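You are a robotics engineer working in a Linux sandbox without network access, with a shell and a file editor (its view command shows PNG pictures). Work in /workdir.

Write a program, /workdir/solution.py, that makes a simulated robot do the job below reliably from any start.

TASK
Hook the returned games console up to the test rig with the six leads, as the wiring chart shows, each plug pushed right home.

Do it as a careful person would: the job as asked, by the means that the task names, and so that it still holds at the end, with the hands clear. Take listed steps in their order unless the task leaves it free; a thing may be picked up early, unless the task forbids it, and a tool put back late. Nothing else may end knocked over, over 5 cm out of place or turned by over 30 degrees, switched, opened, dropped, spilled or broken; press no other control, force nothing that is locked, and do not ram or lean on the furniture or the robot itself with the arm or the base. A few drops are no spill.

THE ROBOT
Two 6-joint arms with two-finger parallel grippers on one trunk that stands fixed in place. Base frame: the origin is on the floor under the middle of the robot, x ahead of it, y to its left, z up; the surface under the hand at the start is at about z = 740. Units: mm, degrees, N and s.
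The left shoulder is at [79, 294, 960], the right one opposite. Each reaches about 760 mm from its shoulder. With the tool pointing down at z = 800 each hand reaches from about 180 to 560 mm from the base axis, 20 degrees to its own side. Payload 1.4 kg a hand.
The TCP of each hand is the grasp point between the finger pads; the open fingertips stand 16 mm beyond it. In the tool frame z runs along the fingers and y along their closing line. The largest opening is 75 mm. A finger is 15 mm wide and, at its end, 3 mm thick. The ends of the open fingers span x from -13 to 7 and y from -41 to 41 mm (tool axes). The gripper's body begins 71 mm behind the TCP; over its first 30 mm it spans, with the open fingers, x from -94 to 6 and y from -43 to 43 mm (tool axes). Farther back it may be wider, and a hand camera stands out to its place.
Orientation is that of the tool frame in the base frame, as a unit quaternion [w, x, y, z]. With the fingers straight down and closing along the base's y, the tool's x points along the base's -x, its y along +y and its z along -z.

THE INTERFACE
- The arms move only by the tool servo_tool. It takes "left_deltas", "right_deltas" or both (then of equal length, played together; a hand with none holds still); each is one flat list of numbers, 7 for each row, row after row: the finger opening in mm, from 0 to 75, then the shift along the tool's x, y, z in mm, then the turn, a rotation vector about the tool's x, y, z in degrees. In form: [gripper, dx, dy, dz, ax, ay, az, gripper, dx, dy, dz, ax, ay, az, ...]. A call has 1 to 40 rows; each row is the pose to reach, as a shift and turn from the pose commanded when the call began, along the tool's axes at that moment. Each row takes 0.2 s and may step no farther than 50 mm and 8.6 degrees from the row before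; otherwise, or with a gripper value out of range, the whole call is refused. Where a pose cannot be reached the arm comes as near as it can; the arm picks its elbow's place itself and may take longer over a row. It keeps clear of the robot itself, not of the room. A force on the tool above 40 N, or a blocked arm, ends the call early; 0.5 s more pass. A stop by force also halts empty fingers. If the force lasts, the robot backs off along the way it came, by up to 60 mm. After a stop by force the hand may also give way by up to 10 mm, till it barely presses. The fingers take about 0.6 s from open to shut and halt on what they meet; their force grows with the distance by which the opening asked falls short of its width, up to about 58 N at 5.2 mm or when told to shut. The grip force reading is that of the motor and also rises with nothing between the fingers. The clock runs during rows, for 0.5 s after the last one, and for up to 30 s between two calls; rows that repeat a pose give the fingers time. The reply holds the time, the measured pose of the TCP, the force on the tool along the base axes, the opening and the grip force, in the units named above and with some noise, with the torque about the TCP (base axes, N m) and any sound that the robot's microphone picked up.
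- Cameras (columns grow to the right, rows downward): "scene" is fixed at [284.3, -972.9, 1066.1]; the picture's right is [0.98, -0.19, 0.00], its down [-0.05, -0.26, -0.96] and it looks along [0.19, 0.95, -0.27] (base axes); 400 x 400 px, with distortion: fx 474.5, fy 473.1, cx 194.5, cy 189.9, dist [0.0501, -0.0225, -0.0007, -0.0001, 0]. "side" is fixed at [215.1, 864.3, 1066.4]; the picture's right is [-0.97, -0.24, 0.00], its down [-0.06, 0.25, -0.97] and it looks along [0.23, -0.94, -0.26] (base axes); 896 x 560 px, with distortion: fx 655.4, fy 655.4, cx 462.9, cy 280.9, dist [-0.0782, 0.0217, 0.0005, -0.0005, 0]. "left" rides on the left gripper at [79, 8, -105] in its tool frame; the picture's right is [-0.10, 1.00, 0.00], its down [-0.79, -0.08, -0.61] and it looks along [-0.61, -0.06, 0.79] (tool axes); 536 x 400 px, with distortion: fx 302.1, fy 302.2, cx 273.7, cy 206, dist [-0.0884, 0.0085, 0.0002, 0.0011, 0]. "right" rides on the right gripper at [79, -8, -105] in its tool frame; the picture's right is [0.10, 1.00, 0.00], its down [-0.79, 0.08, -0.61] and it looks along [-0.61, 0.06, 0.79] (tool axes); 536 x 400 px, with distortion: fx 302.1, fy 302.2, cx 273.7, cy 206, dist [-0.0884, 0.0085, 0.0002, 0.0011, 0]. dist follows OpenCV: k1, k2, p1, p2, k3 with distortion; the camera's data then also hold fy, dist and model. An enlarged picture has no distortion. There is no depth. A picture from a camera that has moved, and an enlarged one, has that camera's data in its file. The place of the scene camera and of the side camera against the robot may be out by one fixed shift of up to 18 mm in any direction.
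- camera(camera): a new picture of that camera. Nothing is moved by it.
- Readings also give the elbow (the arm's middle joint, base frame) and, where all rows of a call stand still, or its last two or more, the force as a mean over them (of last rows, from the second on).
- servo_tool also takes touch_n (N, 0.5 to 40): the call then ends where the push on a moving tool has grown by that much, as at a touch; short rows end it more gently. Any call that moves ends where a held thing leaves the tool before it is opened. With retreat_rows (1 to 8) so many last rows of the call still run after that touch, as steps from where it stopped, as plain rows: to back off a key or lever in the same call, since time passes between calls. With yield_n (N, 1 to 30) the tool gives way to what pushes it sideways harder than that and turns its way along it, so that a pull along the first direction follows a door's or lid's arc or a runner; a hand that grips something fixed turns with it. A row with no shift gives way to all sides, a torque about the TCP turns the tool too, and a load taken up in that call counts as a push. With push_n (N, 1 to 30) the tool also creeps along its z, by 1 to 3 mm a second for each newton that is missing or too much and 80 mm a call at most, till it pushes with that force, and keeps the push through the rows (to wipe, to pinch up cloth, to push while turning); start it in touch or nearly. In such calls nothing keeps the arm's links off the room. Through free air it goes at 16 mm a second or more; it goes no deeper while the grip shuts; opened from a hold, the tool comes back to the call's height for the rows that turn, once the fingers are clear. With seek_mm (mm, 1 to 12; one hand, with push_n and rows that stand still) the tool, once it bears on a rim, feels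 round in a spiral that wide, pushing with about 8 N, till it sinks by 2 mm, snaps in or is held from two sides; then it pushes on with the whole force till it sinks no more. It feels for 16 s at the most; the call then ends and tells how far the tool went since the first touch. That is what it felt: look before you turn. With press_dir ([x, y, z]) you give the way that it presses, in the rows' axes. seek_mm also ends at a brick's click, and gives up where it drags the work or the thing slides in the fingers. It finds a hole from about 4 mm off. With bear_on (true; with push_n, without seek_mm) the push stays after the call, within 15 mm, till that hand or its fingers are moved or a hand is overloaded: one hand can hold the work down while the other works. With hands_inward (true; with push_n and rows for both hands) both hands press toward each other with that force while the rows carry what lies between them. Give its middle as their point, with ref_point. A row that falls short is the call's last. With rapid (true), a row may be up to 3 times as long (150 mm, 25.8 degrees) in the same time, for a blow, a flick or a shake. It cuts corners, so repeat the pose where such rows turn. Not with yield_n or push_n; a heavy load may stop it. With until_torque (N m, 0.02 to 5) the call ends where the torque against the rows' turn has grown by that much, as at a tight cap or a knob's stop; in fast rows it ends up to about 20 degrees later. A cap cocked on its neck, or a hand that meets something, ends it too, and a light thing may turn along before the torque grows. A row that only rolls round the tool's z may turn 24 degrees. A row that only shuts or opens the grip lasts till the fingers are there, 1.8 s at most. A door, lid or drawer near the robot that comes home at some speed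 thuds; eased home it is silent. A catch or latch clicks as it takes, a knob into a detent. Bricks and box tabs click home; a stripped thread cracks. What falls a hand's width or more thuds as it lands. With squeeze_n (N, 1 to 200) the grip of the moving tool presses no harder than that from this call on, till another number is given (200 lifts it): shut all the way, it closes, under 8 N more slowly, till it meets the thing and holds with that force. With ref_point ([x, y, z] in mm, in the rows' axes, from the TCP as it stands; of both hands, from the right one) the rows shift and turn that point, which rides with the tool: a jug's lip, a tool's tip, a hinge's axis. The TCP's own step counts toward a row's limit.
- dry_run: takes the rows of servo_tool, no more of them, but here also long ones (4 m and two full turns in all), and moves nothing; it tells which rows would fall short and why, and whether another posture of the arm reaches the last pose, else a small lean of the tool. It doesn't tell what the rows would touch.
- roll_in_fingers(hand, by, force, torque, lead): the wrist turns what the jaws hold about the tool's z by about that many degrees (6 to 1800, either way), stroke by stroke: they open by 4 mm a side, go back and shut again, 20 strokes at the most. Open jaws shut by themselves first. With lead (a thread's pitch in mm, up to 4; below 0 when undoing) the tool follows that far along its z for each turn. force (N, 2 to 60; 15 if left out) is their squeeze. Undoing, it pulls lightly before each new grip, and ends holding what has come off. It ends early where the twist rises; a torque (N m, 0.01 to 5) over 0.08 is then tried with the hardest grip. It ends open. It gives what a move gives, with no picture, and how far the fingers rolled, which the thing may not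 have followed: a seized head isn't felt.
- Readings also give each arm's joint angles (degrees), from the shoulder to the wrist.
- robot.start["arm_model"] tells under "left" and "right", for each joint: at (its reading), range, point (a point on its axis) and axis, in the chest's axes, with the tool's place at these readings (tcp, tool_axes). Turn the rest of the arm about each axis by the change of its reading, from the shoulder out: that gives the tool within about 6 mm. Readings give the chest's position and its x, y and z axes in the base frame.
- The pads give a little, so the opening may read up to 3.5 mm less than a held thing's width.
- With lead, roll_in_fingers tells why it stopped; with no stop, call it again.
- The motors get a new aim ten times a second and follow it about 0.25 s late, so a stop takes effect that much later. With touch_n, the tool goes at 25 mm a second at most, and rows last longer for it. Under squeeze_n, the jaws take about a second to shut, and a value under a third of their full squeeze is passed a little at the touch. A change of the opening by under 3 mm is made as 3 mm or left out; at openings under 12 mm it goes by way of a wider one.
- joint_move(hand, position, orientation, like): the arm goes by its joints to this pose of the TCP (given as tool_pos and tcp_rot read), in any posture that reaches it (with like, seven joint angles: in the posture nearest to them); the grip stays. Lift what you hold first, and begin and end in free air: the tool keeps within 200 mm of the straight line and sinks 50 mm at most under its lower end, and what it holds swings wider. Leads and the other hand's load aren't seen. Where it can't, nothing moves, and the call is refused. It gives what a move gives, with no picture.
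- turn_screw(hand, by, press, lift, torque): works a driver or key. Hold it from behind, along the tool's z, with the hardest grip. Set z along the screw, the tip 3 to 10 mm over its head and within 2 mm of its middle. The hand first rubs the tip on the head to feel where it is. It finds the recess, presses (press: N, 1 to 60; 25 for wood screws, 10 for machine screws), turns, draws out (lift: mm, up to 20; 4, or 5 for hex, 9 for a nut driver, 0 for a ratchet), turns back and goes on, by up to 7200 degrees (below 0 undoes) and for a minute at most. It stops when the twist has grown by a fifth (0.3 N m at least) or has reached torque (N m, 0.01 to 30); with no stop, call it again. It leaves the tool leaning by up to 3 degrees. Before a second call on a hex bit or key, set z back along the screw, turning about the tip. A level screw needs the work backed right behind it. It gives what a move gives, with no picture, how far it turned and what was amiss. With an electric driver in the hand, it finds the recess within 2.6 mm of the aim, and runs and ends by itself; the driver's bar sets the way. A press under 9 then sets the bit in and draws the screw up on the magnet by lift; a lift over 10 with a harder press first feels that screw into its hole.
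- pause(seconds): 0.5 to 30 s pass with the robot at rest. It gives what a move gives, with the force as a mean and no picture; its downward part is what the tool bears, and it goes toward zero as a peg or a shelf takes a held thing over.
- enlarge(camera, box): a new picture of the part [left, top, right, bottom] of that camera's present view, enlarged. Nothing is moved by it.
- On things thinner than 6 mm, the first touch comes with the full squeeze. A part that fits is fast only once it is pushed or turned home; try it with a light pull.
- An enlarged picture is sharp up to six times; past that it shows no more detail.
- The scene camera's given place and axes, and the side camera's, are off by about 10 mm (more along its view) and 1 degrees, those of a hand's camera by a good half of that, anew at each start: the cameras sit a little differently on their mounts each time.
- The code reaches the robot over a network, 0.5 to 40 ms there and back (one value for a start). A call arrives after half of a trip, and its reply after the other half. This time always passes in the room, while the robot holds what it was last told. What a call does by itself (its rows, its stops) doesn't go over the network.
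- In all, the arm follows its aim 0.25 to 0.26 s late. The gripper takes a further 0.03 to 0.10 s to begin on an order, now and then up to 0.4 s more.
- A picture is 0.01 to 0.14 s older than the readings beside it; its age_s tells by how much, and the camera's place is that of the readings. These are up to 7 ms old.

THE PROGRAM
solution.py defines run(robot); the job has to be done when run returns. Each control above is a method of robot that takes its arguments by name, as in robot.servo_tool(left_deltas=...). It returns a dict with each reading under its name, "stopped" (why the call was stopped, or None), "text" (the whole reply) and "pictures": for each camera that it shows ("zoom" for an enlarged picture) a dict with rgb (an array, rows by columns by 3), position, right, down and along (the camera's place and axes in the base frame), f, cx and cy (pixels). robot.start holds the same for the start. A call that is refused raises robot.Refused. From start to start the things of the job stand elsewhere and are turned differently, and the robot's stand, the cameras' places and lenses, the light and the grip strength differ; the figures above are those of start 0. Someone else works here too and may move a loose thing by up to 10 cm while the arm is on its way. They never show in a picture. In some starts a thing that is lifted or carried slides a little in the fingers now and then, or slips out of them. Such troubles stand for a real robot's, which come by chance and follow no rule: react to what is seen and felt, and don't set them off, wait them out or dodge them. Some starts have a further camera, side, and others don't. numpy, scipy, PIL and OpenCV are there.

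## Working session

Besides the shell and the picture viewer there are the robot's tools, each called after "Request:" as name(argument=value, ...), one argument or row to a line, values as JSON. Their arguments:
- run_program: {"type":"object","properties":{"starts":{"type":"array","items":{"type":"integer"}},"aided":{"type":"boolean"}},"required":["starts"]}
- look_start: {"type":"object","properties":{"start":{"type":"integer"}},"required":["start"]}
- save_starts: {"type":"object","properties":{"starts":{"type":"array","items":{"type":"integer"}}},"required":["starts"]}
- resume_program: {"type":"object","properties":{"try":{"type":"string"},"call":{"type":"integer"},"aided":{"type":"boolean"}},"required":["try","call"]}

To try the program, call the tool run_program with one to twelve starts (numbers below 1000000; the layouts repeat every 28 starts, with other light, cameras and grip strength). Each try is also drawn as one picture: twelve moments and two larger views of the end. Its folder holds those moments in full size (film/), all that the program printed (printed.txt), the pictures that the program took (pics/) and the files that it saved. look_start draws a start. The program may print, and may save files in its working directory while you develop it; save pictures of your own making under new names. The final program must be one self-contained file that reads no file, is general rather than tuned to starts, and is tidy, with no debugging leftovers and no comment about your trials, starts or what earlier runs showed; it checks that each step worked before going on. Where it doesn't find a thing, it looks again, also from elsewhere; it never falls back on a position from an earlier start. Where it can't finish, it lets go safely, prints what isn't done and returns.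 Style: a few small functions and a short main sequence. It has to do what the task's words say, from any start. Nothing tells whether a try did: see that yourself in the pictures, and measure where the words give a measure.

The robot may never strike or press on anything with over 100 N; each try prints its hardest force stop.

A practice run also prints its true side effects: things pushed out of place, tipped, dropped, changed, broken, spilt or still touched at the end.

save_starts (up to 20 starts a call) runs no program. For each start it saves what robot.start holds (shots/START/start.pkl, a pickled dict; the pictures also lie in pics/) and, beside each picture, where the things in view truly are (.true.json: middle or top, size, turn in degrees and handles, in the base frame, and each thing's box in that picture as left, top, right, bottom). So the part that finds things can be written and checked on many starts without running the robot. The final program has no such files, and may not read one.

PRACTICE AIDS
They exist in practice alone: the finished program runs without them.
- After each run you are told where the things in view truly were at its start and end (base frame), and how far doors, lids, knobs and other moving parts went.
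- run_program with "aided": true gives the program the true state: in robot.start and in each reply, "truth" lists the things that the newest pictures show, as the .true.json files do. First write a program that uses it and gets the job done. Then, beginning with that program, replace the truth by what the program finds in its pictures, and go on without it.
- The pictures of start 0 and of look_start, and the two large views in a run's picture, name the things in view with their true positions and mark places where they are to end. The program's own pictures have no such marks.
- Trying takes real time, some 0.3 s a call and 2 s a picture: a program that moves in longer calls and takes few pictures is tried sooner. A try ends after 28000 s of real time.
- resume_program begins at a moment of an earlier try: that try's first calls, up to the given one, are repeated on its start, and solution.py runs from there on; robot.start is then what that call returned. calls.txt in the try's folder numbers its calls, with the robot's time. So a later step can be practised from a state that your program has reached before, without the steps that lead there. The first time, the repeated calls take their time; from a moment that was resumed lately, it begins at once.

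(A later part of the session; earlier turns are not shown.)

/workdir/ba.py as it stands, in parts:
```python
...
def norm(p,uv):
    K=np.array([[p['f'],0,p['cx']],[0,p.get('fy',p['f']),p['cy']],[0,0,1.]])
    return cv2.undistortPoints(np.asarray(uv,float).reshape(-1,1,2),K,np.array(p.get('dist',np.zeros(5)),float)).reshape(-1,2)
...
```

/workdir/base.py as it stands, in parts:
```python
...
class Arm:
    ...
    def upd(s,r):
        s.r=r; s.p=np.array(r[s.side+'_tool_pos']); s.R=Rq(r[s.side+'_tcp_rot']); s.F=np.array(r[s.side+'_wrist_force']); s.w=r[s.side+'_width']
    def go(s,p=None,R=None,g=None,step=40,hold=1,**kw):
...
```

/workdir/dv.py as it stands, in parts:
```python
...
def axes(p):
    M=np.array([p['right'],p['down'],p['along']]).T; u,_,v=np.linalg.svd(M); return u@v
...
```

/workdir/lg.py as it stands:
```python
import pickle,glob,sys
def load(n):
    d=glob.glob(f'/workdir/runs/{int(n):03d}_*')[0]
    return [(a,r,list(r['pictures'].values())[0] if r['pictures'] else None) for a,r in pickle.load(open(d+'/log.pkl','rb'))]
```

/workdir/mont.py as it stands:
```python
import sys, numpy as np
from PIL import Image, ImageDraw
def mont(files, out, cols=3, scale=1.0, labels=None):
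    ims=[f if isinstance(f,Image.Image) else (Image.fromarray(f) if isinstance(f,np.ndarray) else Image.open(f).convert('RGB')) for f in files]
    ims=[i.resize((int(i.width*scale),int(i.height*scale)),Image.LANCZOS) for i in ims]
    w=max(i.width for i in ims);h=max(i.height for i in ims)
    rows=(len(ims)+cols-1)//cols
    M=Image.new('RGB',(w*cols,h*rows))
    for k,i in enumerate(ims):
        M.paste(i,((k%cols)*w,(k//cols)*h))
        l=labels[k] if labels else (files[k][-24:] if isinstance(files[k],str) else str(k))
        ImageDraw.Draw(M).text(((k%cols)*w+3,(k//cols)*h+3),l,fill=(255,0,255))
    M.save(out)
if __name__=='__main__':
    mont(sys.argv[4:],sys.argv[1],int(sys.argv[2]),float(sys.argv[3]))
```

View /workdir/tmp/a.png

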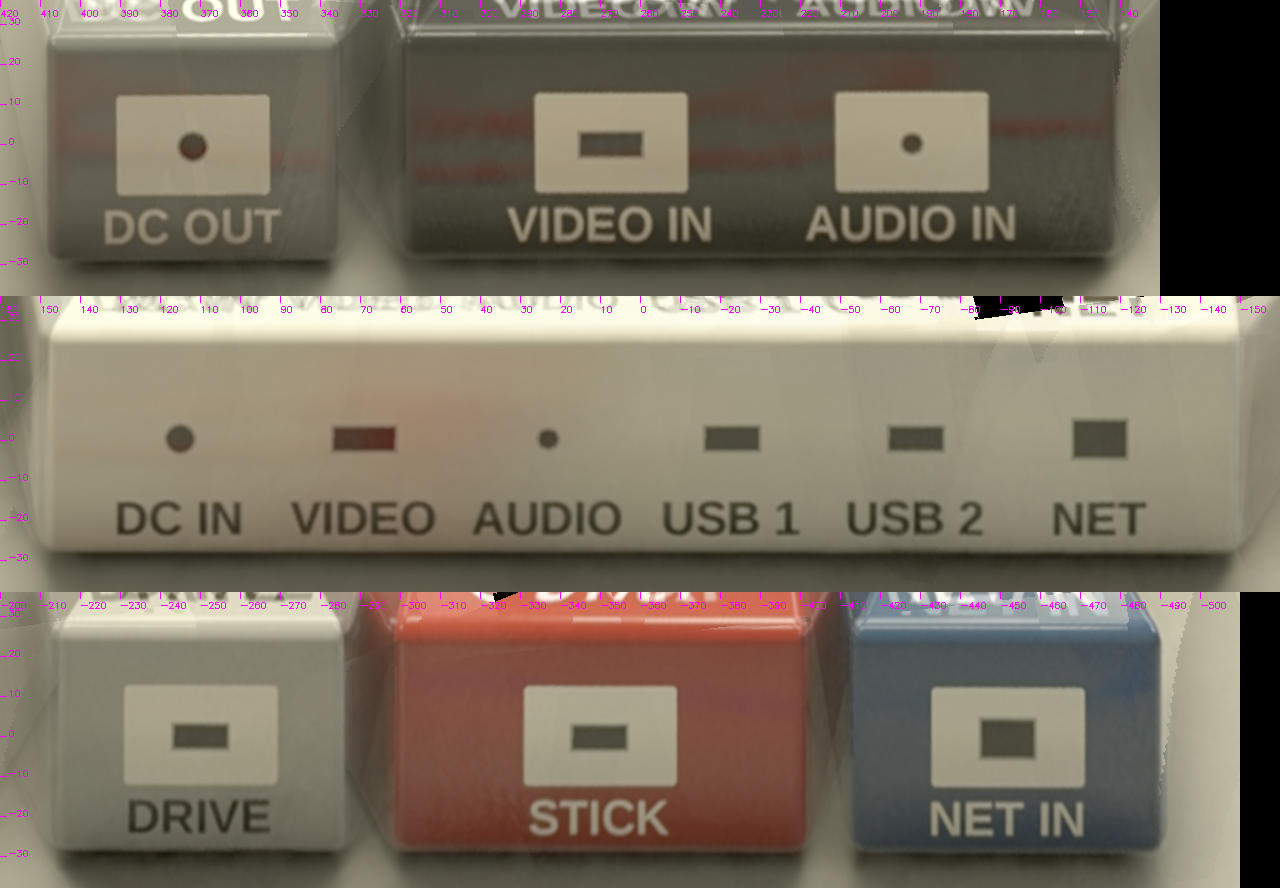

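```bash
cd /workdir; mkdir -p src; cat > src/a_head.py <<'EOF'
"""Wire the games console to the test rig with the six leads.

Lengths are in mm, angles in degrees, poses are 4 x 4 matrices.  A plug's frame has its origin in the middle of the
body's front, x toward the tip and z up.  A socket's frame has its origin on the box's face, x into the box, z up.
"""
import itertools
from collections import namedtuple

import cv2
import numpy as np
from PIL import Image, ImageDraw, ImageFont
from scipy.spatial.transform import Rotation

Lead = namedtuple("Lead", "name hand body tip hole cable")
Socket = namedtuple("Socket", "face y lead label label_width light_label")

# body: length, width, height; tip: its length; hole: width and height, or a diameter; cable: its length
BLACK = Lead("black", "left", (32, 13, 13), 10, (7.0,), 370)
RED = Lead("red", "left", (34, 21, 12), 9, (15.6, 6.1), 366)
GREEN = Lead("green", "left", (28, 12, 12), 14, (4.9,), 288)
WHITE = Lead("white", "right", (31, 17, 10), 10, (13.8, 6.2), 280)
BLUE = Lead("blue", "right", (31, 17, 10), 10, (13.8, 6.2), 370)
YELLOW = Lead("yellow", "right", (30, 16, 14), 12, (13.5, 9.6), 375)
LEADS = (BLACK, RED, GREEN, WHITE, BLUE, YELLOW)

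# The wiring chart, with each socket's place along the console's face or along the row of the rig's boxes.
SOCKETS = (
    Socket("console", 115, BLACK, "DC IN", 31.0, False), Socket("rig", 412, BLACK, "DC OUT", 43.8, True),
    Socket("console", 69, RED, "VIDEO", 35.8, False), Socket("rig", 307.2, RED, "VIDEO IN", 50.4, True),
    Socket("console", 23, GREEN, "AUDIO", 36.8, False), Socket("rig", 232, GREEN, "AUDIO IN", 51.6, True),
    Socket("console", -23, WHITE, "USB 1", 33.8, False), Socket("rig", -210.2, WHITE, "DRIVE", 35.4, False),
    Socket("console", -69, BLUE, "USB 2", 33.8, False), Socket("rig", -310, BLUE, "STICK", 34.6, True),
    Socket("console", -115, YELLOW, "NET", 23.0, False), Socket("rig", -412, YELLOW, "NET IN", 38.0, True),
)
BENCH = 740
SOCKET_HEIGHT = 32


# ---------------------------------------------------------------- geometry

def pose(shift=(0, 0, 0), turn=(0, 0, 0)):
    T = np.eye(4)
    T[:3, :3] = Rotation.from_rotvec(np.radians(turn)).as_matrix()
    T[:3, 3] = shift
    return T


def offset(A, B):
    """The shift and turn that lead from pose A to pose B, in A's axes."""
    D = np.linalg.solve(A, B)
    return np.r_[D[:3, 3], np.degrees(Rotation.from_matrix(D[:3, :3]).as_rotvec())]


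def moved(T, step):
    return T @ pose(step[:3], step[3:])


def apply(T, points):
    return np.asarray(points, float) @ T[:3, :3].T + T[:3, 3]


def unit(v):
    return v / (np.linalg.norm(v, axis=-1, keepdims=True) + 1e-12)


def heading(T):
    return np.degrees(np.arctan2(T[1, 0], T[0, 0]))


def grid(us, vs):
    return np.meshgrid(np.asarray(us, float), np.asarray(vs, float))

EOF
cat > src/b_view.py <<'EOF'

# ---------------------------------------------------------------- pictures

class View:
    """A picture with its camera, and a mask of what hides the scene in it."""

    def __init__(self, picture, eye_shift=(0, 0, 0)):
        self.rgb = cv2.GaussianBlur(picture["rgb"].astype(np.float32), (0, 0), 0.6)
        self.eye = np.asarray(picture["position"], float) + eye_shift
        self.axes = Rotation.from_matrix(np.array([picture[k] for k in ("right", "down", "along")]).T).as_matrix()
        self.focus = np.array([picture["f"], picture.get("fy", picture["f"])])
        self.centre = np.array([picture["cx"], picture["cy"]])
        self.dist = np.asarray(picture.get("dist", np.zeros(5)), float)
        self.clear = np.ones(self.rgb.shape[:2], np.uint8)

    def pixel(self, points):
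        d = (points - self.eye) @ self.axes
        x, y = np.moveaxis(np.clip(d[..., :2] / np.maximum(d[..., 2:], 1), -1.8, 1.8), -1, 0)
        k1, k2, p1, p2, _ = self.dist
        r2 = x * x + y * y
        k = 1 + k1 * r2 + k2 * r2 * r2
        bent = [x * k + 2 * p1 * x * y + p2 * (r2 + 2 * x * x), y * k + 2 * p2 * x * y + p1 * (r2 + 2 * y * y)]
        return np.stack(bent, -1) * self.focus + self.centre

    def scale(self, point):
        """Pixels to the millimetre at that point."""
        return self.focus[0] / ((point - self.eye) @ self.axes[:, 2])

    def sample(self, pixels):
        """The colours at these pixels, and whether each is a clear sight of the scene."""
        u, v = pixels[..., 0].astype(np.float32), pixels[..., 1].astype(np.float32)
        return (cv2.remap(self.rgb, u, v, cv2.INTER_LINEAR, borderMode=cv2.BORDER_REPLICATE),
                cv2.remap(self.clear, u, v, cv2.INTER_NEAREST) > 0)

    def hide(self, corners):
        """Mask the convex solid with these corners."""
        cv2.fillConvexPoly(self.clear, cv2.convexHull(np.round(self.pixel(corners)).astype(np.int32)), 0)


def solve_pose(view, start, prior, spread, points, pixels, normals, noise):
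    """The pose near the prior at which each model point lies on its pixel, as measured along its normal."""
    def misses(x):
        return ((view.pixel(apply(moved(prior, x), points)) - pixels) * normals).sum(1) / noise

    x = offset(prior, start)
    for width in (30, 10, 5, 3, 2, 2):
        r = misses(x)
        J = np.array([misses(x + 0.01 * e) - r for e in np.eye(6)]).T / 0.01
        weighted = J.T / (1 + (r / width) ** 2)
        x = x - np.linalg.solve(weighted @ J + np.diag(np.power(spread, -2.0)), weighted @ r + x / np.square(spread))
    return moved(prior, x), np.abs(misses(x))

EOF
cat > src/c_face.py <<'EOF'

# ---------------------------------------------------------------- the boxes' faces

def draw_socket(socket):
    """How a socket looks with its label and plate: 10 pixels to the mm, the hole at column 400 and row 300."""
    tile = np.full((700, 800), 190 if socket.face == "console" else 80 if socket.light_label else 150, np.uint8)
    if socket.face == "rig":
        tile[300 - 124:300 + 125, 400 - 191:400 + 192] = 200
    half = np.round(np.array(socket.lead.hole) * 5).astype(int)
    if len(half) == 1:
        cv2.circle(tile, (400, 300), int(half[0]), 60, -1)
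    else:
        tile[300 - half[1]:301 + half[1], 400 - half[0]:401 + half[0]] = 60
    sheet = Image.new("L", (900, 200))
    ImageDraw.Draw(sheet).text((20, 20), socket.label, 255, ImageFont.load_default(110), stroke_width=4)
    width = int(socket.label_width * 10)
    ink = np.asarray(sheet.crop(sheet.getbbox()).resize((width, 84))) / 255
    spot = tile[457:457 + 84, 400 - width // 2:400 - width // 2 + width]
    spot[:] = spot + ink * ((200 if socket.light_label else 50) - spot.astype(float))
    return tile.astype(np.float32)


TILES = {socket: draw_socket(socket) for socket in SOCKETS}


def marks(socket, whole):
    """Patches by which a socket is known, as (y, z, half width, half height) from its hole."""
    half = socket.label_width / 2
    if whole:
        return [(0, -6, 22, 20)]
    found = [(0, 0, socket.lead.hole[0] / 2 + 3, socket.lead.hole[-1] / 2 + 3)]
    found += [(y, -20, 9, 6) for y in np.linspace(7 - half, half - 7, int(half / 7) + 1)]
    if socket.face == "rig":
        found += [(17 * i, 10 * k, 6, 5) for i in (-1, 1) for k in (-1, 1)]
    return found


def masked_match(image, seen, patch):
    """The correlation of a patch with the seen part of an image at each shift."""
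    def slide(a, b):
        return cv2.matchTemplate(a, b, cv2.TM_CCORR)

    m = seen.astype(np.float32)
    image, patch, ones = (image - image.mean()) * m, patch - patch.mean(), np.ones_like(patch)
    n = slide(m, ones) + 1e-3
    a, b = slide(image, ones), slide(m, patch)
    image_spread = np.maximum(slide(image * image, ones) - a * a / n, 0) + 2 * n
    patch_spread = np.maximum(slide(m, patch * patch) - b * b / n, 1e-3)
    enough = (n > 0.55 * patch.size) & (patch_spread > 0.55 * (patch * patch).sum())
    return np.where(enough, (slide(image, patch) - a * b / n) / np.sqrt(image_spread * patch_spread), -1)


def match_mark(view, face, socket, mark, reach, step):
    """Where on the face's supposed plane a mark is seen: (its own y and z, the seen y and z, likeness), or None."""
    def ticks(middle, half):
        return middle - step * np.arange(-round(half / step), round(half / step) + 1)

    y, z, wide, high = mark
    ys, zs = grid(ticks(socket.y + y, wide + reach[0]), ticks(z, high + reach[1]))
    colours, seen = view.sample(view.pixel(apply(face, np.stack([0 * ys, ys, zs], -1))))
    if seen.sum() * step ** 2 < 2 * wide * high:
        return None
    us, vs = grid(400 - 10 * ticks(y, wide), 300 - 10 * ticks(z, high))
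    blur = 10 * max(0.9 / view.scale(apply(face, [0, socket.y, 0])), 0.6 * step)
    patch = cv2.remap(cv2.GaussianBlur(TILES[socket], (0, 0), min(abs(blur), 15)), np.float32(us), np.float32(vs), 1)
    score = masked_match(cv2.GaussianBlur(colours[..., 1], (0, 0), 0.5), seen, patch)
    row, col = np.unravel_index(score.argmax(), score.shape)
    near = score[row - 1:row + 2, col - 1:col + 2]
    if score[row, col] < 0.62 or near.shape != (3, 3) or near.min() < 0:
        return None
    peak = [0.5 * (a - c) / (a - 2 * b + c - 1e-9) for a, b, c in (near[1], near[:, 1])]
    shift = step * (np.array(score.shape[::-1]) // 2 - (col, row) - peak)
    return socket.y + y, z, socket.y + y + shift[0], z + shift[1], score[row, col]


def agreeing(matches, slack):
    """The best set of matches that one shift, with a slight turn and scale, explains."""
    own, seen = matches[:, 0] + 1j * matches[:, 1], matches[:, 2] + 1j * matches[:, 3]
    best = np.zeros(len(own), bool)
    for i, k in itertools.combinations_with_replacement(range(len(own)), 2):
        stretch = (seen[k] - seen[i]) / (own[k] - own[i]) if i != k else 1
        fits = abs(seen[i] + stretch * (own - own[i]) - seen) < slack + 0.025 * abs(own - own[i])
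        if abs(stretch - 1) < 0.05 + 0.06 * slack and (matches[fits, 4] - 0.5).sum() > (matches[best, 4] - 0.5).sum():
            best = fits
    return matches[best]


def fit_face(view, name, prior, spread, searches):
    """The pose of the console's or the rig's face in a view, and the marks on which it rests."""
    face, used = prior, np.zeros((0, 5))
    for reach, step in searches:
        whole = step > 0.6
        found = [match_mark(view, face, socket, mark, reach, step)
                 for socket in SOCKETS if socket.face == name for mark in marks(socket, whole)]
        found = np.array([match for match in found if match]).reshape(-1, 5)
        if len(found) == 0:
            return prior, found
        used = agreeing(found, 3 * step)
        own, seen = (np.c_[np.zeros(len(used)), used[:, k:k + 2]] for k in (0, 2))
        pixels = view.pixel(apply(face, seen))
        noise = view.scale(apply(face, own.mean(0))) * (step if whole else np.where(used[:, 1] == -20, 0.25, 0.1))
        face, misses = solve_pose(view, face, prior, spread, own.repeat(2, 0), pixels.repeat(2, 0),
                                  np.tile(np.eye(2), (len(used), 1)), np.resize(noise, len(used)).repeat(2))
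        used = used[misses.reshape(-1, 2).max(1) < 4]
    return face, used

EOF
cat > mk.sh <<'EOF'
cat src/[a-y]_*.py > core.py
cat core.py ${1:-src/z_main.py} > solution.py
EOF
cat src/[a-y]_*.py > core.py
cat > t1.py <<'EOF'
from core import *
import core,pickle
np.set_printoptions(precision=2,suppress=True,linewidth=170)
a,b,c=pickle.load(open('tmp/mos.pkl','rb'))
class V:
    def __init__(s,im,y0): s.im=im.astype(np.float32); s.y0=y0
    def pixel(s,P): return np.stack([(s.y0-P[...,1])*4,(36-P[...,2])*4],-1)
    def scale(s,P): return 4
    def sample(s,p): return cv2.remap(s.im,np.float32(p[...,0]),np.float32(p[...,1]),1),np.ones(p.shape[:2],bool)
for s in SOCKETS:
    v=V(b,160) if s.face=='console' else V(a,460.05) if s.y>0 else V(c,-159.95)
    M=[match_mark(v,np.eye(4),s,m,(3,3),.25) for m in marks(s,False)]
    M=np.array([[m[2]-m[0],m[3]-m[1],m[4]] if m else [9,9,9] for m in M]); M[1:,:2]-=M[0,:2]
    print(s.label,' '.join('(%.2f %.2f|%.2f)'%tuple(m) for m in M))
EOF
python3 t1.py
```

```text
DC IN (0.05 0.29|0.98) (0.06 -0.08|0.86) (0.08 0.07|0.83) (0.39 0.03|0.87)
DC OUT (-0.04 -0.68|0.98) (-1.08 0.32|0.90) (-0.99 0.14|0.90) (-0.53 0.04|0.84) (0.02 -0.05|0.88) (-0.11 0.69|0.99) (-0.01 0.59|0.99) (-0.17 0.44|0.99) (-0.06 0.37|0.99)
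VIDEO (-0.01 0.35|0.98) (0.14 0.00|0.84) (0.67 -0.03|0.91) (0.69 0.03|0.90)
VIDEO IN (0.24 -0.07|0.98) (-0.02 0.16|0.92) (0.19 0.03|0.89) (0.90 0.00|0.89) (0.91 0.09|0.93) (-0.04 0.55|0.99) (0.07 0.52|0.99) (-0.21 0.49|0.99) (-0.11 0.43|0.99)
AUDIO (0.05 0.35|0.97) (-0.04 0.03|0.91) (0.02 -0.05|0.91) (0.26 -0.16|0.83)
AUDIO IN (0.16 0.19|0.96) (-0.07 0.15|0.91) (0.50 0.07|0.91) (0.47 -0.00|0.93) (0.60 -0.12|0.89) (0.07 0.55|0.99) (0.16 0.46|0.99) (-0.06 0.50|0.99) (0.02 0.42|0.99)
USB 1 (0.08 0.42|0.98) (1.40 -0.08|0.85) (0.95 -0.06|0.89) (0.63 -0.07|0.87)
DRIVE (0.21 -0.04|0.98) (0.31 -0.01|0.91) (0.45 -0.14|0.82) (0.74 -0.15|0.88) (-0.13 0.55|0.98) (-0.09 0.31|0.99) (-0.02 0.53|0.99) (-0.09 0.40|0.99)
USB 2 (0.12 0.38|0.98) (-0.06 0.02|0.87) (0.12 0.08|0.90) (0.27 0.08|0.90)
STICK (0.32 -0.32|0.98) (0.04 0.07|0.91) (0.06 -0.00|0.91) (0.16 -0.02|0.92) (-0.20 0.45|0.99) (-0.18 0.42|0.99) (-0.27 0.47|0.99) (-0.34 0.46|0.99)
NET (0.11 0.29|0.98) (-0.20 -0.09|0.88) (0.12 -0.13|0.93)
NET IN (0.22 -0.64|0.98) (-0.12 -0.19|0.93) (0.17 -0.11|0.92) (0.38 -0.12|0.94) (-0.11 0.38|0.99) (-0.09 0.33|0.99) (-0.08 0.48|0.99) (-0.11 0.43|0.99)
```

```bash
cd /workdir; python3 - <<'EOF'
import re
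s=open('src/c_face.py').read()
a=s.index('    sheet = Image.new'); b=s.index('    return tile.astype')
s=s[:a]+'''    ink = Image.new("L", tile.shape[::-1])
    widths = [10 * LETTER_WIDTH.get(letter, 8.33) for letter in socket.label]
    for letter, left, width in zip(socket.label, 400 - sum(widths) / 2 + np.cumsum([0] + widths), widths):
        ImageDraw.Draw(ink).text((left + width / 2, 533), letter, 255, ImageFont.load_default(110), "ms", stroke_width=3)
    return np.float32(tile + np.asarray(ink) / 255 * ((200.0 if socket.light_label else 50.0) - tile))
'''+s[b+len('    return tile.astype(np.float32)\n'):]
s=s.replace("half = socket.label_width / 2","half = sum(LETTER_WIDTH.get(letter, 8.33) for letter in socket.label) / 2")
s=s.replace("own, seen = (np.c_[np.zeros(len(used)), used[:, k:k + 2]] for k in (0, 2))","own, seen = np.c_[-0.5 * (used[:, 1] == 0), used[:, :2]], np.c_[np.zeros(len(used)), used[:, 2:4]]")
open('src/c_face.py','w').write(s)
s=open('src/a_head.py').read()
s=re.sub(r'", [\d.]+, (True|False)\)',r'", \1)',s).replace("label label_width light","label light")
s=s.replace("BENCH = 740",'LETTER_WIDTH = {" ": 3.2, "I": 3.2, "1": 6.42, "2": 6.42, "T": 7.05, "E": 7.7, "S": 7.7, "V": 7.7, "O": 8.98}\nBENCH = 740')
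open('src/a_head.py','w').write(s)
EOF
cat src/[a-y]_*.py > core.py; python3 t1.py
```

```text
DC IN (0.05 0.29|0.98) (0.02 -0.39|0.87) (0.25 -0.29|0.85) (0.70 -0.33|0.84)
DC OUT (-0.04 -0.68|0.98) (-0.18 -0.11|0.89) (-0.07 -0.23|0.89) (0.17 -0.31|0.90) (0.49 -0.40|0.88) (-0.11 0.69|0.99) (-0.01 0.59|0.99) (-0.17 0.44|0.99) (-0.06 0.37|0.99)
VIDEO (-0.01 0.35|0.98) (0.11 -0.35|0.84) (0.48 -0.38|0.90) (0.62 -0.40|0.90)
VIDEO IN (0.24 -0.07|0.98) (-0.17 -0.23|0.94) (-0.10 -0.33|0.93) (0.48 -0.36|0.91) (0.69 -0.38|0.95) (-0.04 0.55|0.99) (0.07 0.52|0.99) (-0.21 0.49|0.99) (-0.11 0.43|0.99)
AUDIO (0.05 0.35|0.97) (0.03 -0.32|0.90) (0.21 -0.41|0.90) (0.48 -0.45|0.82)
AUDIO IN (0.16 0.19|0.96) (-0.23 -0.15|0.93) (0.12 -0.28|0.93) (0.37 -0.36|0.91) (0.68 -0.40|0.88) (0.07 0.55|0.99) (0.16 0.46|0.99) (-0.06 0.50|0.99) (0.02 0.42|0.99)
USB 1 (0.08 0.42|0.98) (0.33 -0.42|0.85) (0.46 -0.42|0.83) (0.59 -0.41|0.83)
DRIVE (0.21 -0.04|0.98) (0.44 -0.57|0.91) (0.59 -0.69|0.79) (1.16 -0.58|0.85) (-0.13 0.56|0.98) (-0.09 0.31|0.99) (-0.02 0.53|0.99) (-0.09 0.40|0.99)
USB 2 (0.12 0.38|0.98) (0.19 -0.33|0.89) (0.46 -0.32|0.82) (0.57 -0.33|0.84)
STICK (0.32 -0.32|0.98) (0.09 -0.28|0.85) (0.16 -0.39|0.90) (0.43 -0.41|0.90) (-0.20 0.45|0.99) (-0.18 0.42|0.99) (-0.26 0.46|0.99) (-0.34 0.46|0.99)
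NET (0.11 0.29|0.98) (0.35 -0.47|0.87) (0.62 -0.49|0.90)
NET IN (0.22 -0.64|0.98) (-0.38 -0.50|0.91) (0.27 -0.48|0.91) (0.91 -0.43|0.90) (-0.11 0.38|0.99) (-0.09 0.33|0.99) (-0.08 0.48|0.99) (-0.11 0.43|0.99)
```

```bash
cd /workdir; python3 - <<'EOF'
s=open('src/c_face.py').read()
s=s.replace("8.33","8.5").replace("400 - sum(widths)","397 - sum(widths)").replace("533","541")
open('src/c_face.py','w').write(s)
s=open('src/a_head.py').read()
s=s.replace('{" ": 3.2, "I": 3.2, "1": 6.42, "2": 6.42, "T": 7.05, "E": 7.7, "S": 7.7, "V": 7.7, "O": 8.98}','{" ": 3.26, "I": 3.26, "1": 6.55, "2": 6.55, "T": 7.2, "E": 7.85, "S": 7.85, "V": 7.85, "O": 9.15}')
open('src/a_head.py','w').write(s)
EOF
cat > src/d_plug.py <<'EOF'

# ---------------------------------------------------------------- plugs

ROUNDING = 1.5


def corners(low, high):
    return np.array(list(itertools.product(*zip(low, high))), float)


def body_corners(lead, margin=0.0, tip=0.0, boot=0.0):
    length, width, height = lead.body
    high = np.array([tip, width / 2, height / 2]) + margin
    return corners(np.array([-length - boot, -width / 2, -height / 2]) - margin, high)


def outline(view, lead, plug):
    """Points on the body's outline as this view sees it, with their outward normals, in the plug's frame."""
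    eye = apply(np.linalg.inv(plug), view.eye)
    middle, half = np.array([-lead.body[0] / 2, 0, 0]), np.array(lead.body) / 2 - ROUNDING
    points, normals = [], []
    for (along, a, b), i, k in itertools.product(((0, 1, 2), (1, 0, 2), (2, 0, 1)), (-1, 1), (-1, 1)):
        side = np.zeros(3)
        side[[a, b]] = i, k
        sight = eye - middle - side * half
        if sight[a] * i * sight[b] * k < 0:
            normal = unit(np.cross(np.eye(3)[along], sight))
            normal *= np.sign(normal @ side)
            for t in np.linspace(-half[along], half[along], int(2 * half[along]) + 1):
                points.append(middle + side * half + t * np.eye(3)[along] + ROUNDING * normal)
                normals.append(normal)
    points, normals = np.array(points), np.array(normals)
    boot = apply(plug, np.outer(np.arange(1, 16), [-1, 0, 0]) + [-lead.body[0], 0, 0])
    apart = np.linalg.norm(view.pixel(apply(plug, points))[:, None] - view.pixel(boot), axis=2).min(1)
    free = apart > 4 * view.scale(boot[0])
    return points[free], normals[free]


def likeness(rgb, lead, bench):
    """From 0 to 1, how much these colours are like the lead's; bench is the colour of the lit bench."""
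    r, g, b = np.moveaxis(np.log((rgb + 6) / (bench + 6)), -1, 0)
    tint = np.maximum(np.maximum(r, g), b) - np.minimum(np.minimum(r, g), b)
    grey = np.clip(2 - tint / 0.2, 0, 1)
    return np.clip({"red": (r - g - 0.5 * abs(g - b)) / 0.5, "green": (g - np.maximum(r, b)) / 0.25,
                    "blue": (np.minimum(b - r, 2 * (b - g))) / 0.5, "yellow": (np.minimum(r, g) - b - 0.1) / 0.6,
                    "black": grey * (-g - 0.45) / 0.45, "white": grey * (g - 0.03) / 0.25}[lead.name], 0, 1)


def edge_strengths(view, lead, bench, pixels, normals, steps):
    """How much like the plug's border the picture is at each of the steps along each normal."""
    spots = pixels[:, None] + steps[:, None] * normals[:, None]
    (inner, seen), (outer, seen_too) = (view.sample(spots + 1.2 * k * normals[:, None]) for k in (-1, 1))
    change = np.linalg.norm((inner - outer) / (inner + outer + 30), axis=-1)
    drop = likeness(inner, lead, bench) - likeness(outer, lead, bench)
    return change, np.tanh(change / 0.08) * (0.6 + drop) * (seen & seen_too)


def fit_plug(view, lead, prior, spread, tries, bench):
    """The pose of a plug in a view and the share of its outline that is seen there.

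    Of the tries, each a step from the prior, those whose outlines lie best on the picture's edges are refined.
    """
    def projected(plug):
        points, normals = outline(view, lead, plug)
        pixels = view.pixel(apply(plug, points))
        return points, pixels, unit(view.pixel(apply(plug, points + 0.1 * normals)) - pixels)

    def refined(plug):
        for reach in (1.6, 1.0, 0.6, 0.5):
            points, pixels, normals = projected(plug)
            steps = np.arange(-1, 1, 0.5 / max(reach * scale, 2.5)) * max(reach * scale, 2.5)
            change, strength = edge_strengths(view, lead, bench, pixels, normals, steps)
            best = (strength * np.sqrt(change) * (1 - 0.4 * (steps / steps[0]) ** 2)).argmax(1)
            at = np.arange(len(best)), best
            weight = np.maximum(change - 0.6 * change[at][:, None], 0) * (abs(steps - steps[best][:, None]) < 2)
            pixels = pixels + normals * (weight @ steps / (weight.sum(1) + 1e-9))[:, None]
            good = strength[at] > 0.2
            plug, misses = solve_pose(view, plug, prior, spread, points[good], pixels[good], normals[good],
                                      max(0.15 * scale, 0.4))
        seen = max(view.sample(pixels[None])[1].sum(), 0.4 * len(pixels))
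        return plug, np.minimum(strength[at][good] / 0.6, 1)[misses < 1.5].sum() / seen

    scale = view.scale(prior[:3, 3])
    points, _, normals = projected(prior)
    starts = np.array([moved(prior, step) for step in tries])
    pixels = view.pixel(points @ starts[:, :3, :3].transpose(0, 2, 1) + starts[:, None, :3, 3])
    scores = [edge_strengths(view, lead, bench, p, normals, np.linspace(-0.7, 0.7, 5) * scale)[1].max(1).mean()
              for p in pixels]
    return max((refined(starts[k]) for k in np.argsort(scores)[-4:]), key=lambda fit: fit[1])

EOF
cat src/[a-y]_*.py > core.py; python3 t1.py | cut -c1-100 | head -4
cat > dbg.py <<'EOF'
from core import *
from mont import mont
np.set_printoptions(precision=2,suppress=True,linewidth=170)
def draw_plug(v,lead,T,txt=''):
    im=(255*(v.rgb/255).clip(0,1)**.7*(0.75+0.25*v.clear[...,None])).astype(np.uint8).copy()
    for u in v.pixel(apply(T,outline(v,lead,T)[0])): cv2.circle(im,tuple((u*16).astype(int).tolist()),16,(255,0,255),-1,cv2.LINE_AA,4)
    for u in v.pixel(apply(T,[[lead.tip,0,0],[-lead.body[0]-10,0,0]])): cv2.circle(im,tuple((u*16).astype(int).tolist()),40,(0,255,255),1,cv2.LINE_AA,4)
    cv2.putText(im,txt,(5,30),0,.5,(0,255,255))
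    return im
EOF
cat > t2.py <<'EOF'
from dbg import *
from lg import load
import time
L=load(9); ims=[]
TP=dict(black=(279,305,95),green=(384,370,91),red=(499,419,89),white=(327,-351,-101),blue=(483,-515,-86),yellow=(351,-500,-98))
for n,r,p in L:
    lead=[l for l in LEADS if l.name==n][0]; v=View(p); x,y,a=TP[n]
    bench=np.percentile(v.rgb.reshape(-1,3),60,axis=0)
    T=pose([x,y,740+lead.body[2]/2],[0,0,a])@pose([26-lead.tip,0,0])
    t=time.time()
    T,q=fit_plug(v,lead,T,[20,20,5,3,3,10],[[i,j,0,0,0,k] for i in np.arange(-18,19,1.5) for j in np.arange(-18,19,1.5) for k in(-4,0,4)],bench)
    print(n,T[:3,3],offset(pose(turn=[0,0,a]),T)[3:],q,time.time()-t); ims.append(draw_plug(v,lead,T,'%.2f'%q))
mont(ims,'tmp/a.png',4,.9)
EOF
python3 t2.py
```

```text
DC IN (0.05 0.29|0.98) (-0.07 0.39|0.90) (-0.03 0.51|0.88) (0.17 0.47|0.88)
DC OUT (-0.04 -0.68|0.98) (-0.20 0.69|0.88) (-0.25 0.58|0.89) (-0.20 0.49|0.89) (-0.14 0.40|0.89) (-
VIDEO (-0.01 0.35|0.98) (-0.10 0.45|0.88) (0.19 0.42|0.89) (0.15 0.39|0.92)
VIDEO IN (0.24 -0.07|0.98) (-0.12 0.53|0.92) (-0.27 0.48|0.94) (0.04 0.45|0.91) (0.06 0.43|0.95) (-0
black [275.49 330.59 744.13] [-1.47 -0.43  0.47] 0.9896907216494846 0.329465389251709
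black [278.17 329.62 746.78] [-8.43 -0.35  0.77] 0.9994584770612819 0.3506603240966797
green [382.04 391.77 745.39] [1.9  3.51 1.07] 1.0 0.3138432502746582
green [383.99 392.41 749.52] [ 4.54 -0.8   1.61] 0.9876543209876543 0.33031702041625977
red [499.82 445.76 749.43] [-5.97 -2.75  1.18] 0.9912280701754386 0.3778953552246094
red [498.52 449.06 752.02] [ 0.83 -0.72  1.82] 0.9626168224299065 0.3794093132019043
white [ 328.26 -356.07  751.32] [ 0.59 -4.57 -2.44] 0.9484296975676546 0.34146618843078613
white [ 326.   -360.14  754.5 ] [-5.95  4.36  0.42] 0.9213740851289483 0.35602784156799316
blue [ 497.25 -533.1   753.79] [ 3.52  2.54 -0.51] 0.7221547980057565 0.36070799827575684
blue [ 500.94 -541.46  745.58] [-1.64 -1.92 -6.54] 0.29141228993733725 0.36647772789001465
yellow [ 352.3  -509.23  749.72] [ 9.82  0.29 -2.41] 0.7805903270991161 0.376492977142334
yellow [ 368.38 -535.04  744.15] [-7.42  2.56  1.96] 0.41964826778489717 0.36992454528808594
```

View /workdir/tmp/a.png

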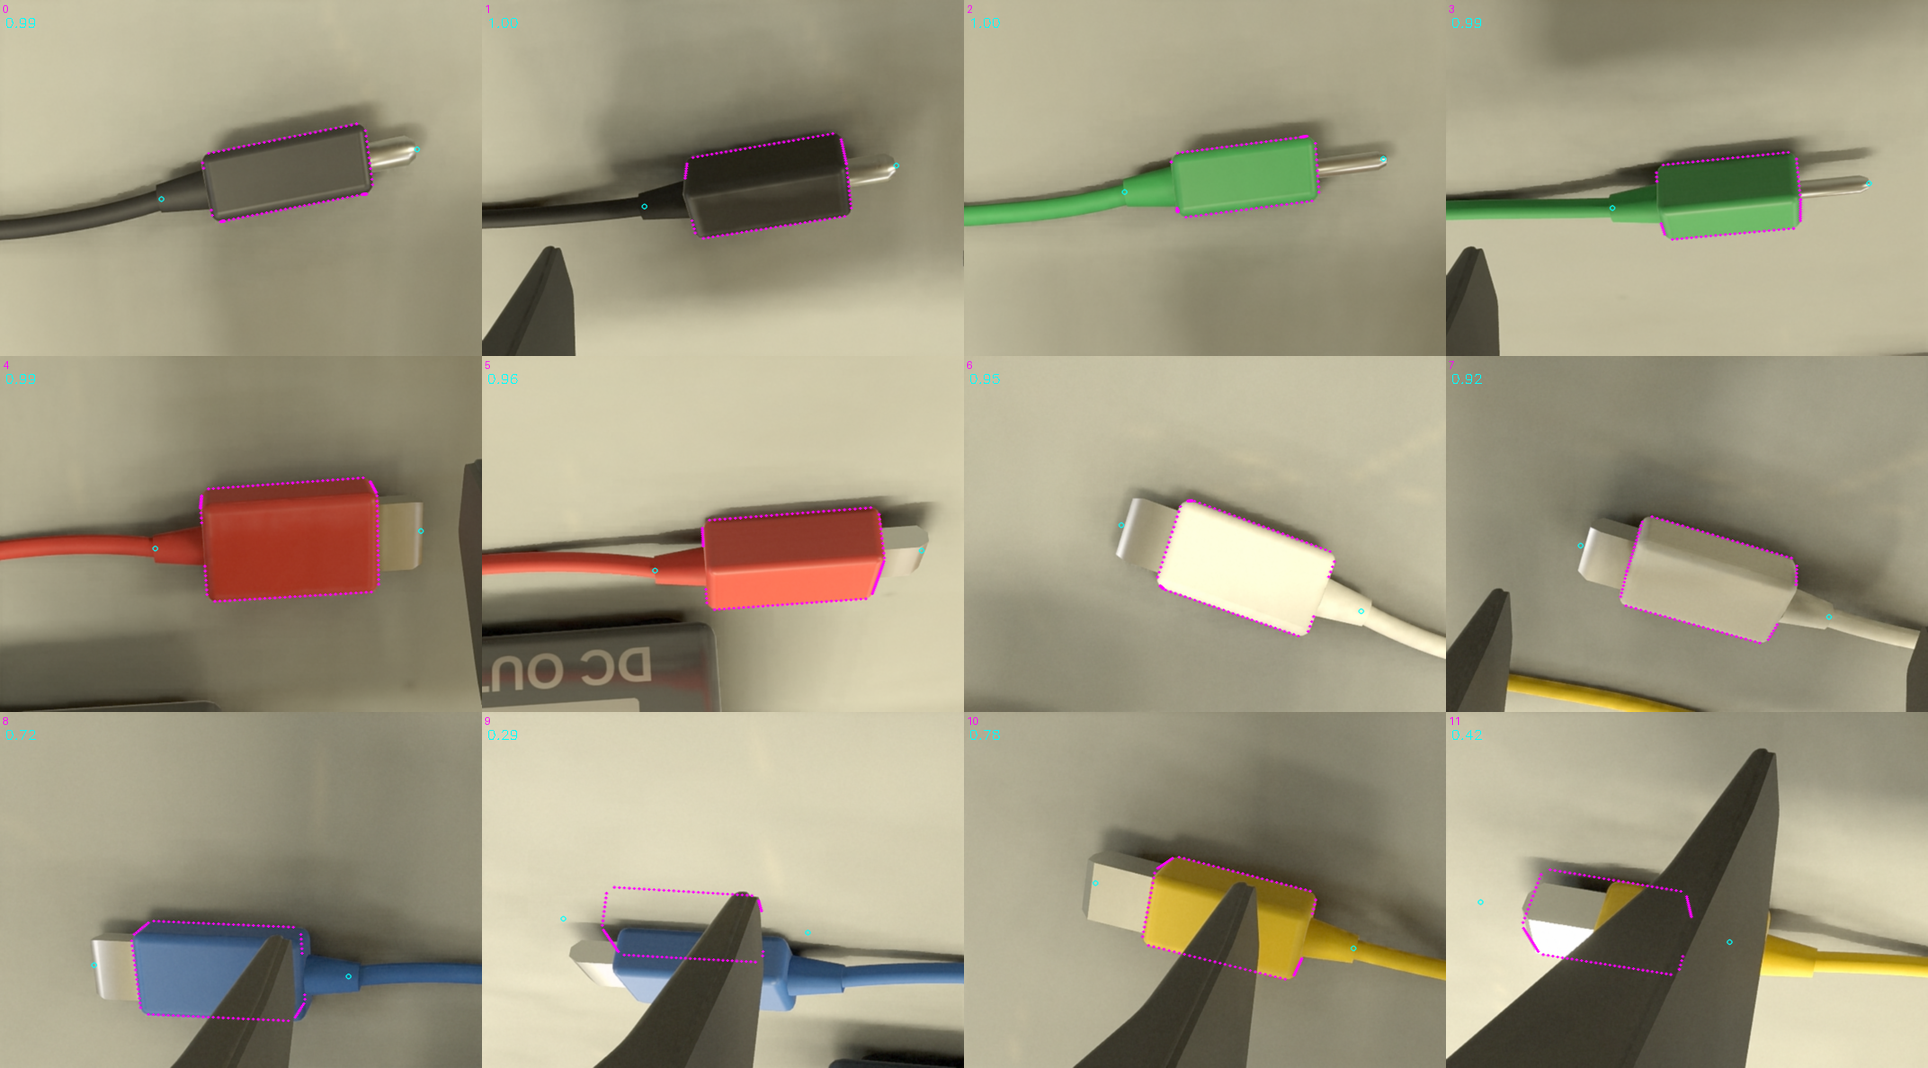

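```bash
cd /workdir; cat > t3.py <<'EOF'
from dbg import *
from lg import load
import pickle,glob
def toolview(p,r,side):
    q=r[side+'_tcp_rot']; T=np.eye(4); T[:3,:3]=Rotation.from_quat([*q[1:],q[0]]).as_matrix(); T[:3,3]=r[side+'_tool_pos']
    return View(p),T
def rectf(v,T,side):
    t,ph=grid(np.arange(-.75,.75,.002),np.radians(np.arange(25,70,.1)))
    d=np.stack([-np.sin(ph),t,np.cos(ph)],-1)@T[:3,:3].T
    return v.sample(v.pixel(v.eye+100*d))[0]
L=load(4)
A=[rectf(*toolview(p,r,'left'),'left') for a,r,p in L[:26] if a=='s']; A=np.percentile(A,85,axis=0)
B=[rectf(*toolview(p,r,'left'),'left') for a,r,p in L if a=='closed'][0]
im=np.vstack([A,B]); im=(255*(im/255)**.55).astype(np.uint8)
for k in (0,450):
  for a in range(25,70,5): cv2.putText(im,str(a),(0,k+(a-25)*10+4),0,.4,(255,0,255)); cv2.line(im,(20,k+(a-25)*10),(750,k+(a-25)*10),(0,255,255),1)
cv2.imwrite('tmp/a.png',im[...,::-1])
for a in (32,33,34,35,37,40,43,46,50,55,58):
    o=[]
    for I in (A,B):
        g=I[(a-25)*10].mean(1)<62; o.append(((np.where(np.diff(g.astype(int)))[0]+.5)*.002-.75).round(3)[:8].tolist())
    print(a,*o)
EOF
python3 t3.py
```

```text
Traceback (most recent call last):
  File "/workdir/t3.py", line 12, in <module>
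    A=[rectf(*toolview(p,r,'left'),'left') for a,r,p in L[:26] if a=='s']; A=np.percentile(A,85,axis=0)
              ~~~~~~~~^^^^^^^^^^^^
  File "/workdir/t3.py", line 5, in toolview
    q=r[side+'_tcp_rot']; T=np.eye(4); T[:3,:3]=Rotation.from_quat([*q[1:],q[0]]).as_matrix(); T[:3,3]=r[side+'_tool_pos']
      ~^^^^^^^^^^^^^^^^^
KeyError: 'left_tcp_rot'
```

View /workdir/tmp/a.png

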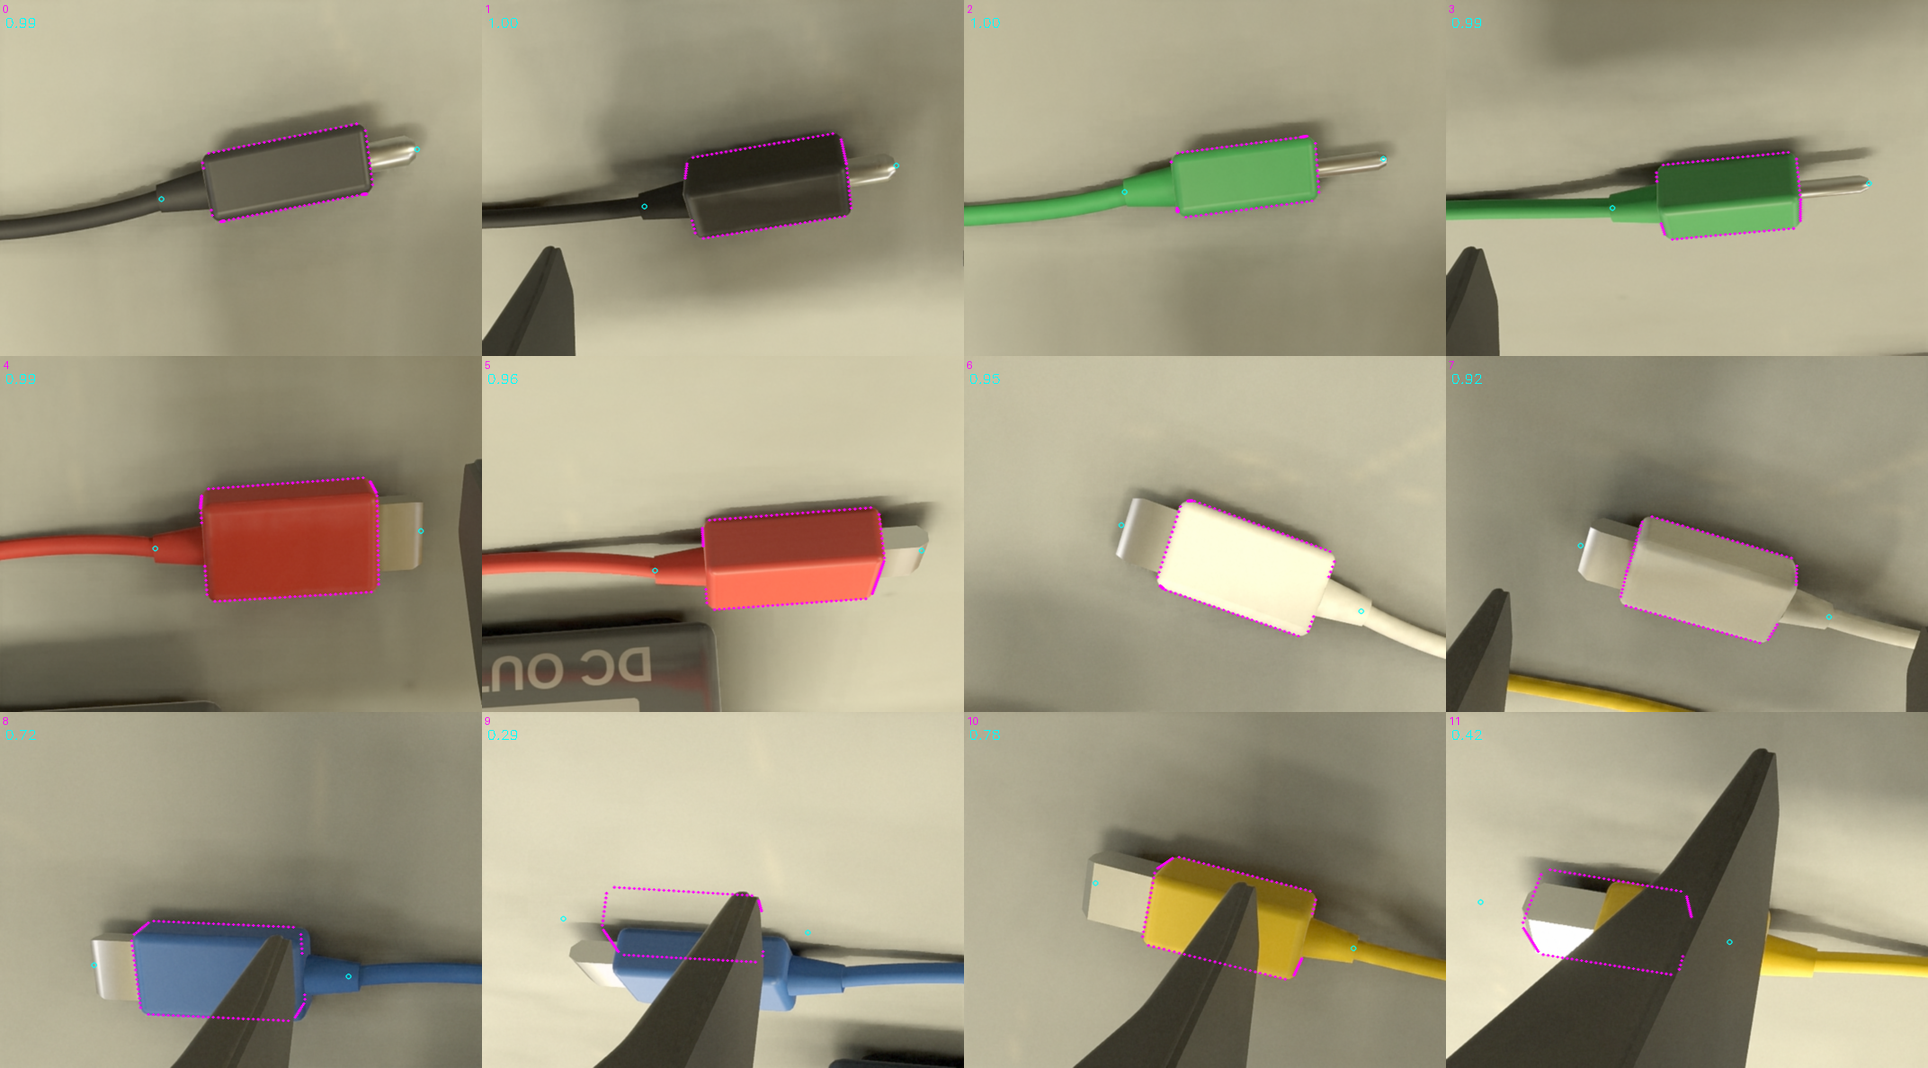

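```bash
cd /workdir; cat > t3a.py <<'EOF'
from dbg import *
import pickle
np.set_printoptions(precision=4)
for side in('left','right'):
    o=[]
    for i in range(28):
        r=pickle.load(open(f'shots/{i}/start.pkl','rb')); q=r[side+'_tcp_rot']; R=Rotation.from_quat([*q[1:],q[0]]).as_matrix(); v=View(r['pictures'][side])
        o.append(np.r_[R.T@(v.eye-r[side+'_tool_pos']),np.degrees(Rotation.from_matrix(R.T@v.axes).as_rotvec())])
    print(np.mean(o,0),np.std(o,0))
print(set((r['pictures']['left']['f'],r['pictures']['left']['cx'],tuple(r['pictures']['left']['dist'])) for r in [pickle.load(open(f'shots/{i}/start.pkl','rb')) for i in range(28)]))
EOF
python3 t3a.py
```

```text
[  79.2168    7.7005 -104.6302  -28.4549  -31.3832   91.7583] [0.1856 0.2187 0.2712 0.0786 0.0888 0.0673]
[  79.3027   -7.6765 -104.4807  -30.5695  -27.7379   81.1024] [1.103  1.0671 0.583  0.0623 0.0798 0.0652]
{(302.1, 273.7, (np.float64(-0.0884), np.float64(0.0085), np.float64(0.0002), np.float64(0.0011), np.float64(0.0)))}
```

```bash
cd /workdir; sed -i 's/    print(np.mean(o,0),np.std(o,0))/    print(np.mean(o,0),np.std(o,0)); o=np.array(o); print([(i,x[:3].round(1)) for i,x in enumerate(o) if abs(x-np.median(o,0)).max()>.8])/' t3a.py; python3 t3a.py | head -4; python3 - <<'EOF'
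s=open('t3.py').read()
s=s.replace("    q=r[side+'_tcp_rot']; T=np.eye(4); T[:3,:3]=Rotation.from_quat([*q[1:],q[0]]).as_matrix(); T[:3,3]=r[side+'_tool_pos']","    T=np.eye(4); T[:3,:3]=View(p).axes@pose(turn=[-28.4549,-31.3832,91.7583])[:3,:3].T")
open('t3.py','w').write(s)
EOF
python3 t3.py
```

```text
[  79.2168    7.7005 -104.6302  -28.4549  -31.3832   91.7583] [0.1856 0.2187 0.2712 0.0786 0.0888 0.0673]
[(26, array([  78.7,    7.5, -103.4]))]
[  79.3027   -7.6765 -104.4807  -30.5695  -27.7379   81.1024] [1.103  1.0671 0.583  0.0623 0.0798 0.0652]
[(0, array([  78.9,   -5.9, -104.4])), (1, array([  78.2,   -8. , -104.7])), (2, array([  77.9,   -7. , -104.6])), (3, array([  78.5,   -7.1, -104.6])), (4, array([  79.7,   -6.1, -104.8])), (5, array([  79.8,   -9.1, -104.5])), (6, array([  78. ,   -9.3, -104.6])), (7, array([  80. ,   -6. , -104.4])), (8, array([  77.4,   -7.8, -101.5])), (9, array([  80. ,   -6.6, -104.5])), (10, array([  78.4,   -6.9, -104.6])), (11, array([  77.8,   -7.8, -104.6])), (12, array([  78. ,   -7.5, -104.6])), (13, array([  79.6,   -8.9, -104.5])), (14, array([  80.7,   -8.4, -104.7])), (15, array([  80.2,   -8.8, -104.5])), (16, array([  77.6,   -8.2, -104.8])), (17, array([  79.7,   -9.1, -104.8])), (18, array([  79. ,   -6.2, -104.4])), (19, array([  80.7,   -7.4, -104.5])), (20, array([  79.4,   -9.3, -104.8])), (21, array([  81.1,   -7.2, -104.6])), (22, array([  80.5,   -7.6, -104.3])), (23, array([  80.5,   -7.8, -104.7])), (24, array([  78.3,   -8.8, -104.9])), (25, array([  80.8,   -8.9, -104.5])), (26, array([  80.3,   -6.8, -104.6])), (27, array([  79.7,   -6.5, -104.5]))]
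32 [-0.309, -0.293, 0.257, 0.279] [-0.083, -0.065, 0.031, 0.049, 0.585, 0.649]
33 [-0.325, -0.285, 0.253, 0.293] [-0.091, -0.063, 0.031, 0.057, 0.579, 0.643]
34 [-0.339, -0.283, 0.251, 0.307] [-0.099, -0.063, 0.031, 0.065, 0.575, 0.637]
35 [-0.353, -0.279, 0.249, 0.321] [-0.107, -0.063, 0.031, 0.071, 0.567, 0.629]
37 [-0.381, -0.279, 0.249, 0.347] [-0.125, -0.063, 0.009, 0.139, 0.555, 0.615]
40 [-0.431, -0.281, 0.253, 0.397] [-0.157, -0.063, 0.031, 0.117, 0.535, 0.591]
43 [-0.489, -0.283, 0.255, 0.455] [-0.263, -0.203, 0.011, 0.029, 0.157, 0.515, 0.571]
46 [-0.549, -0.287, 0.257, 0.513] [-0.635, -0.517, -0.393, -0.063, -0.047, 0.013, 0.029, 0.199]
50 [-0.625, -0.291, 0.261, 0.589] [0.005, 0.035, 0.253, 0.537, 0.541, 0.555, 0.577, 0.581]
55 [-0.717, -0.291, 0.265, 0.665] [-0.069, 0.041, 0.311, 0.455, 0.509, 0.517, 0.547, 0.623]
58 [-0.291, 0.265, 0.689] [-0.071, 0.045, 0.327, 0.425, 0.509, 0.511, 0.523, 0.539]
```

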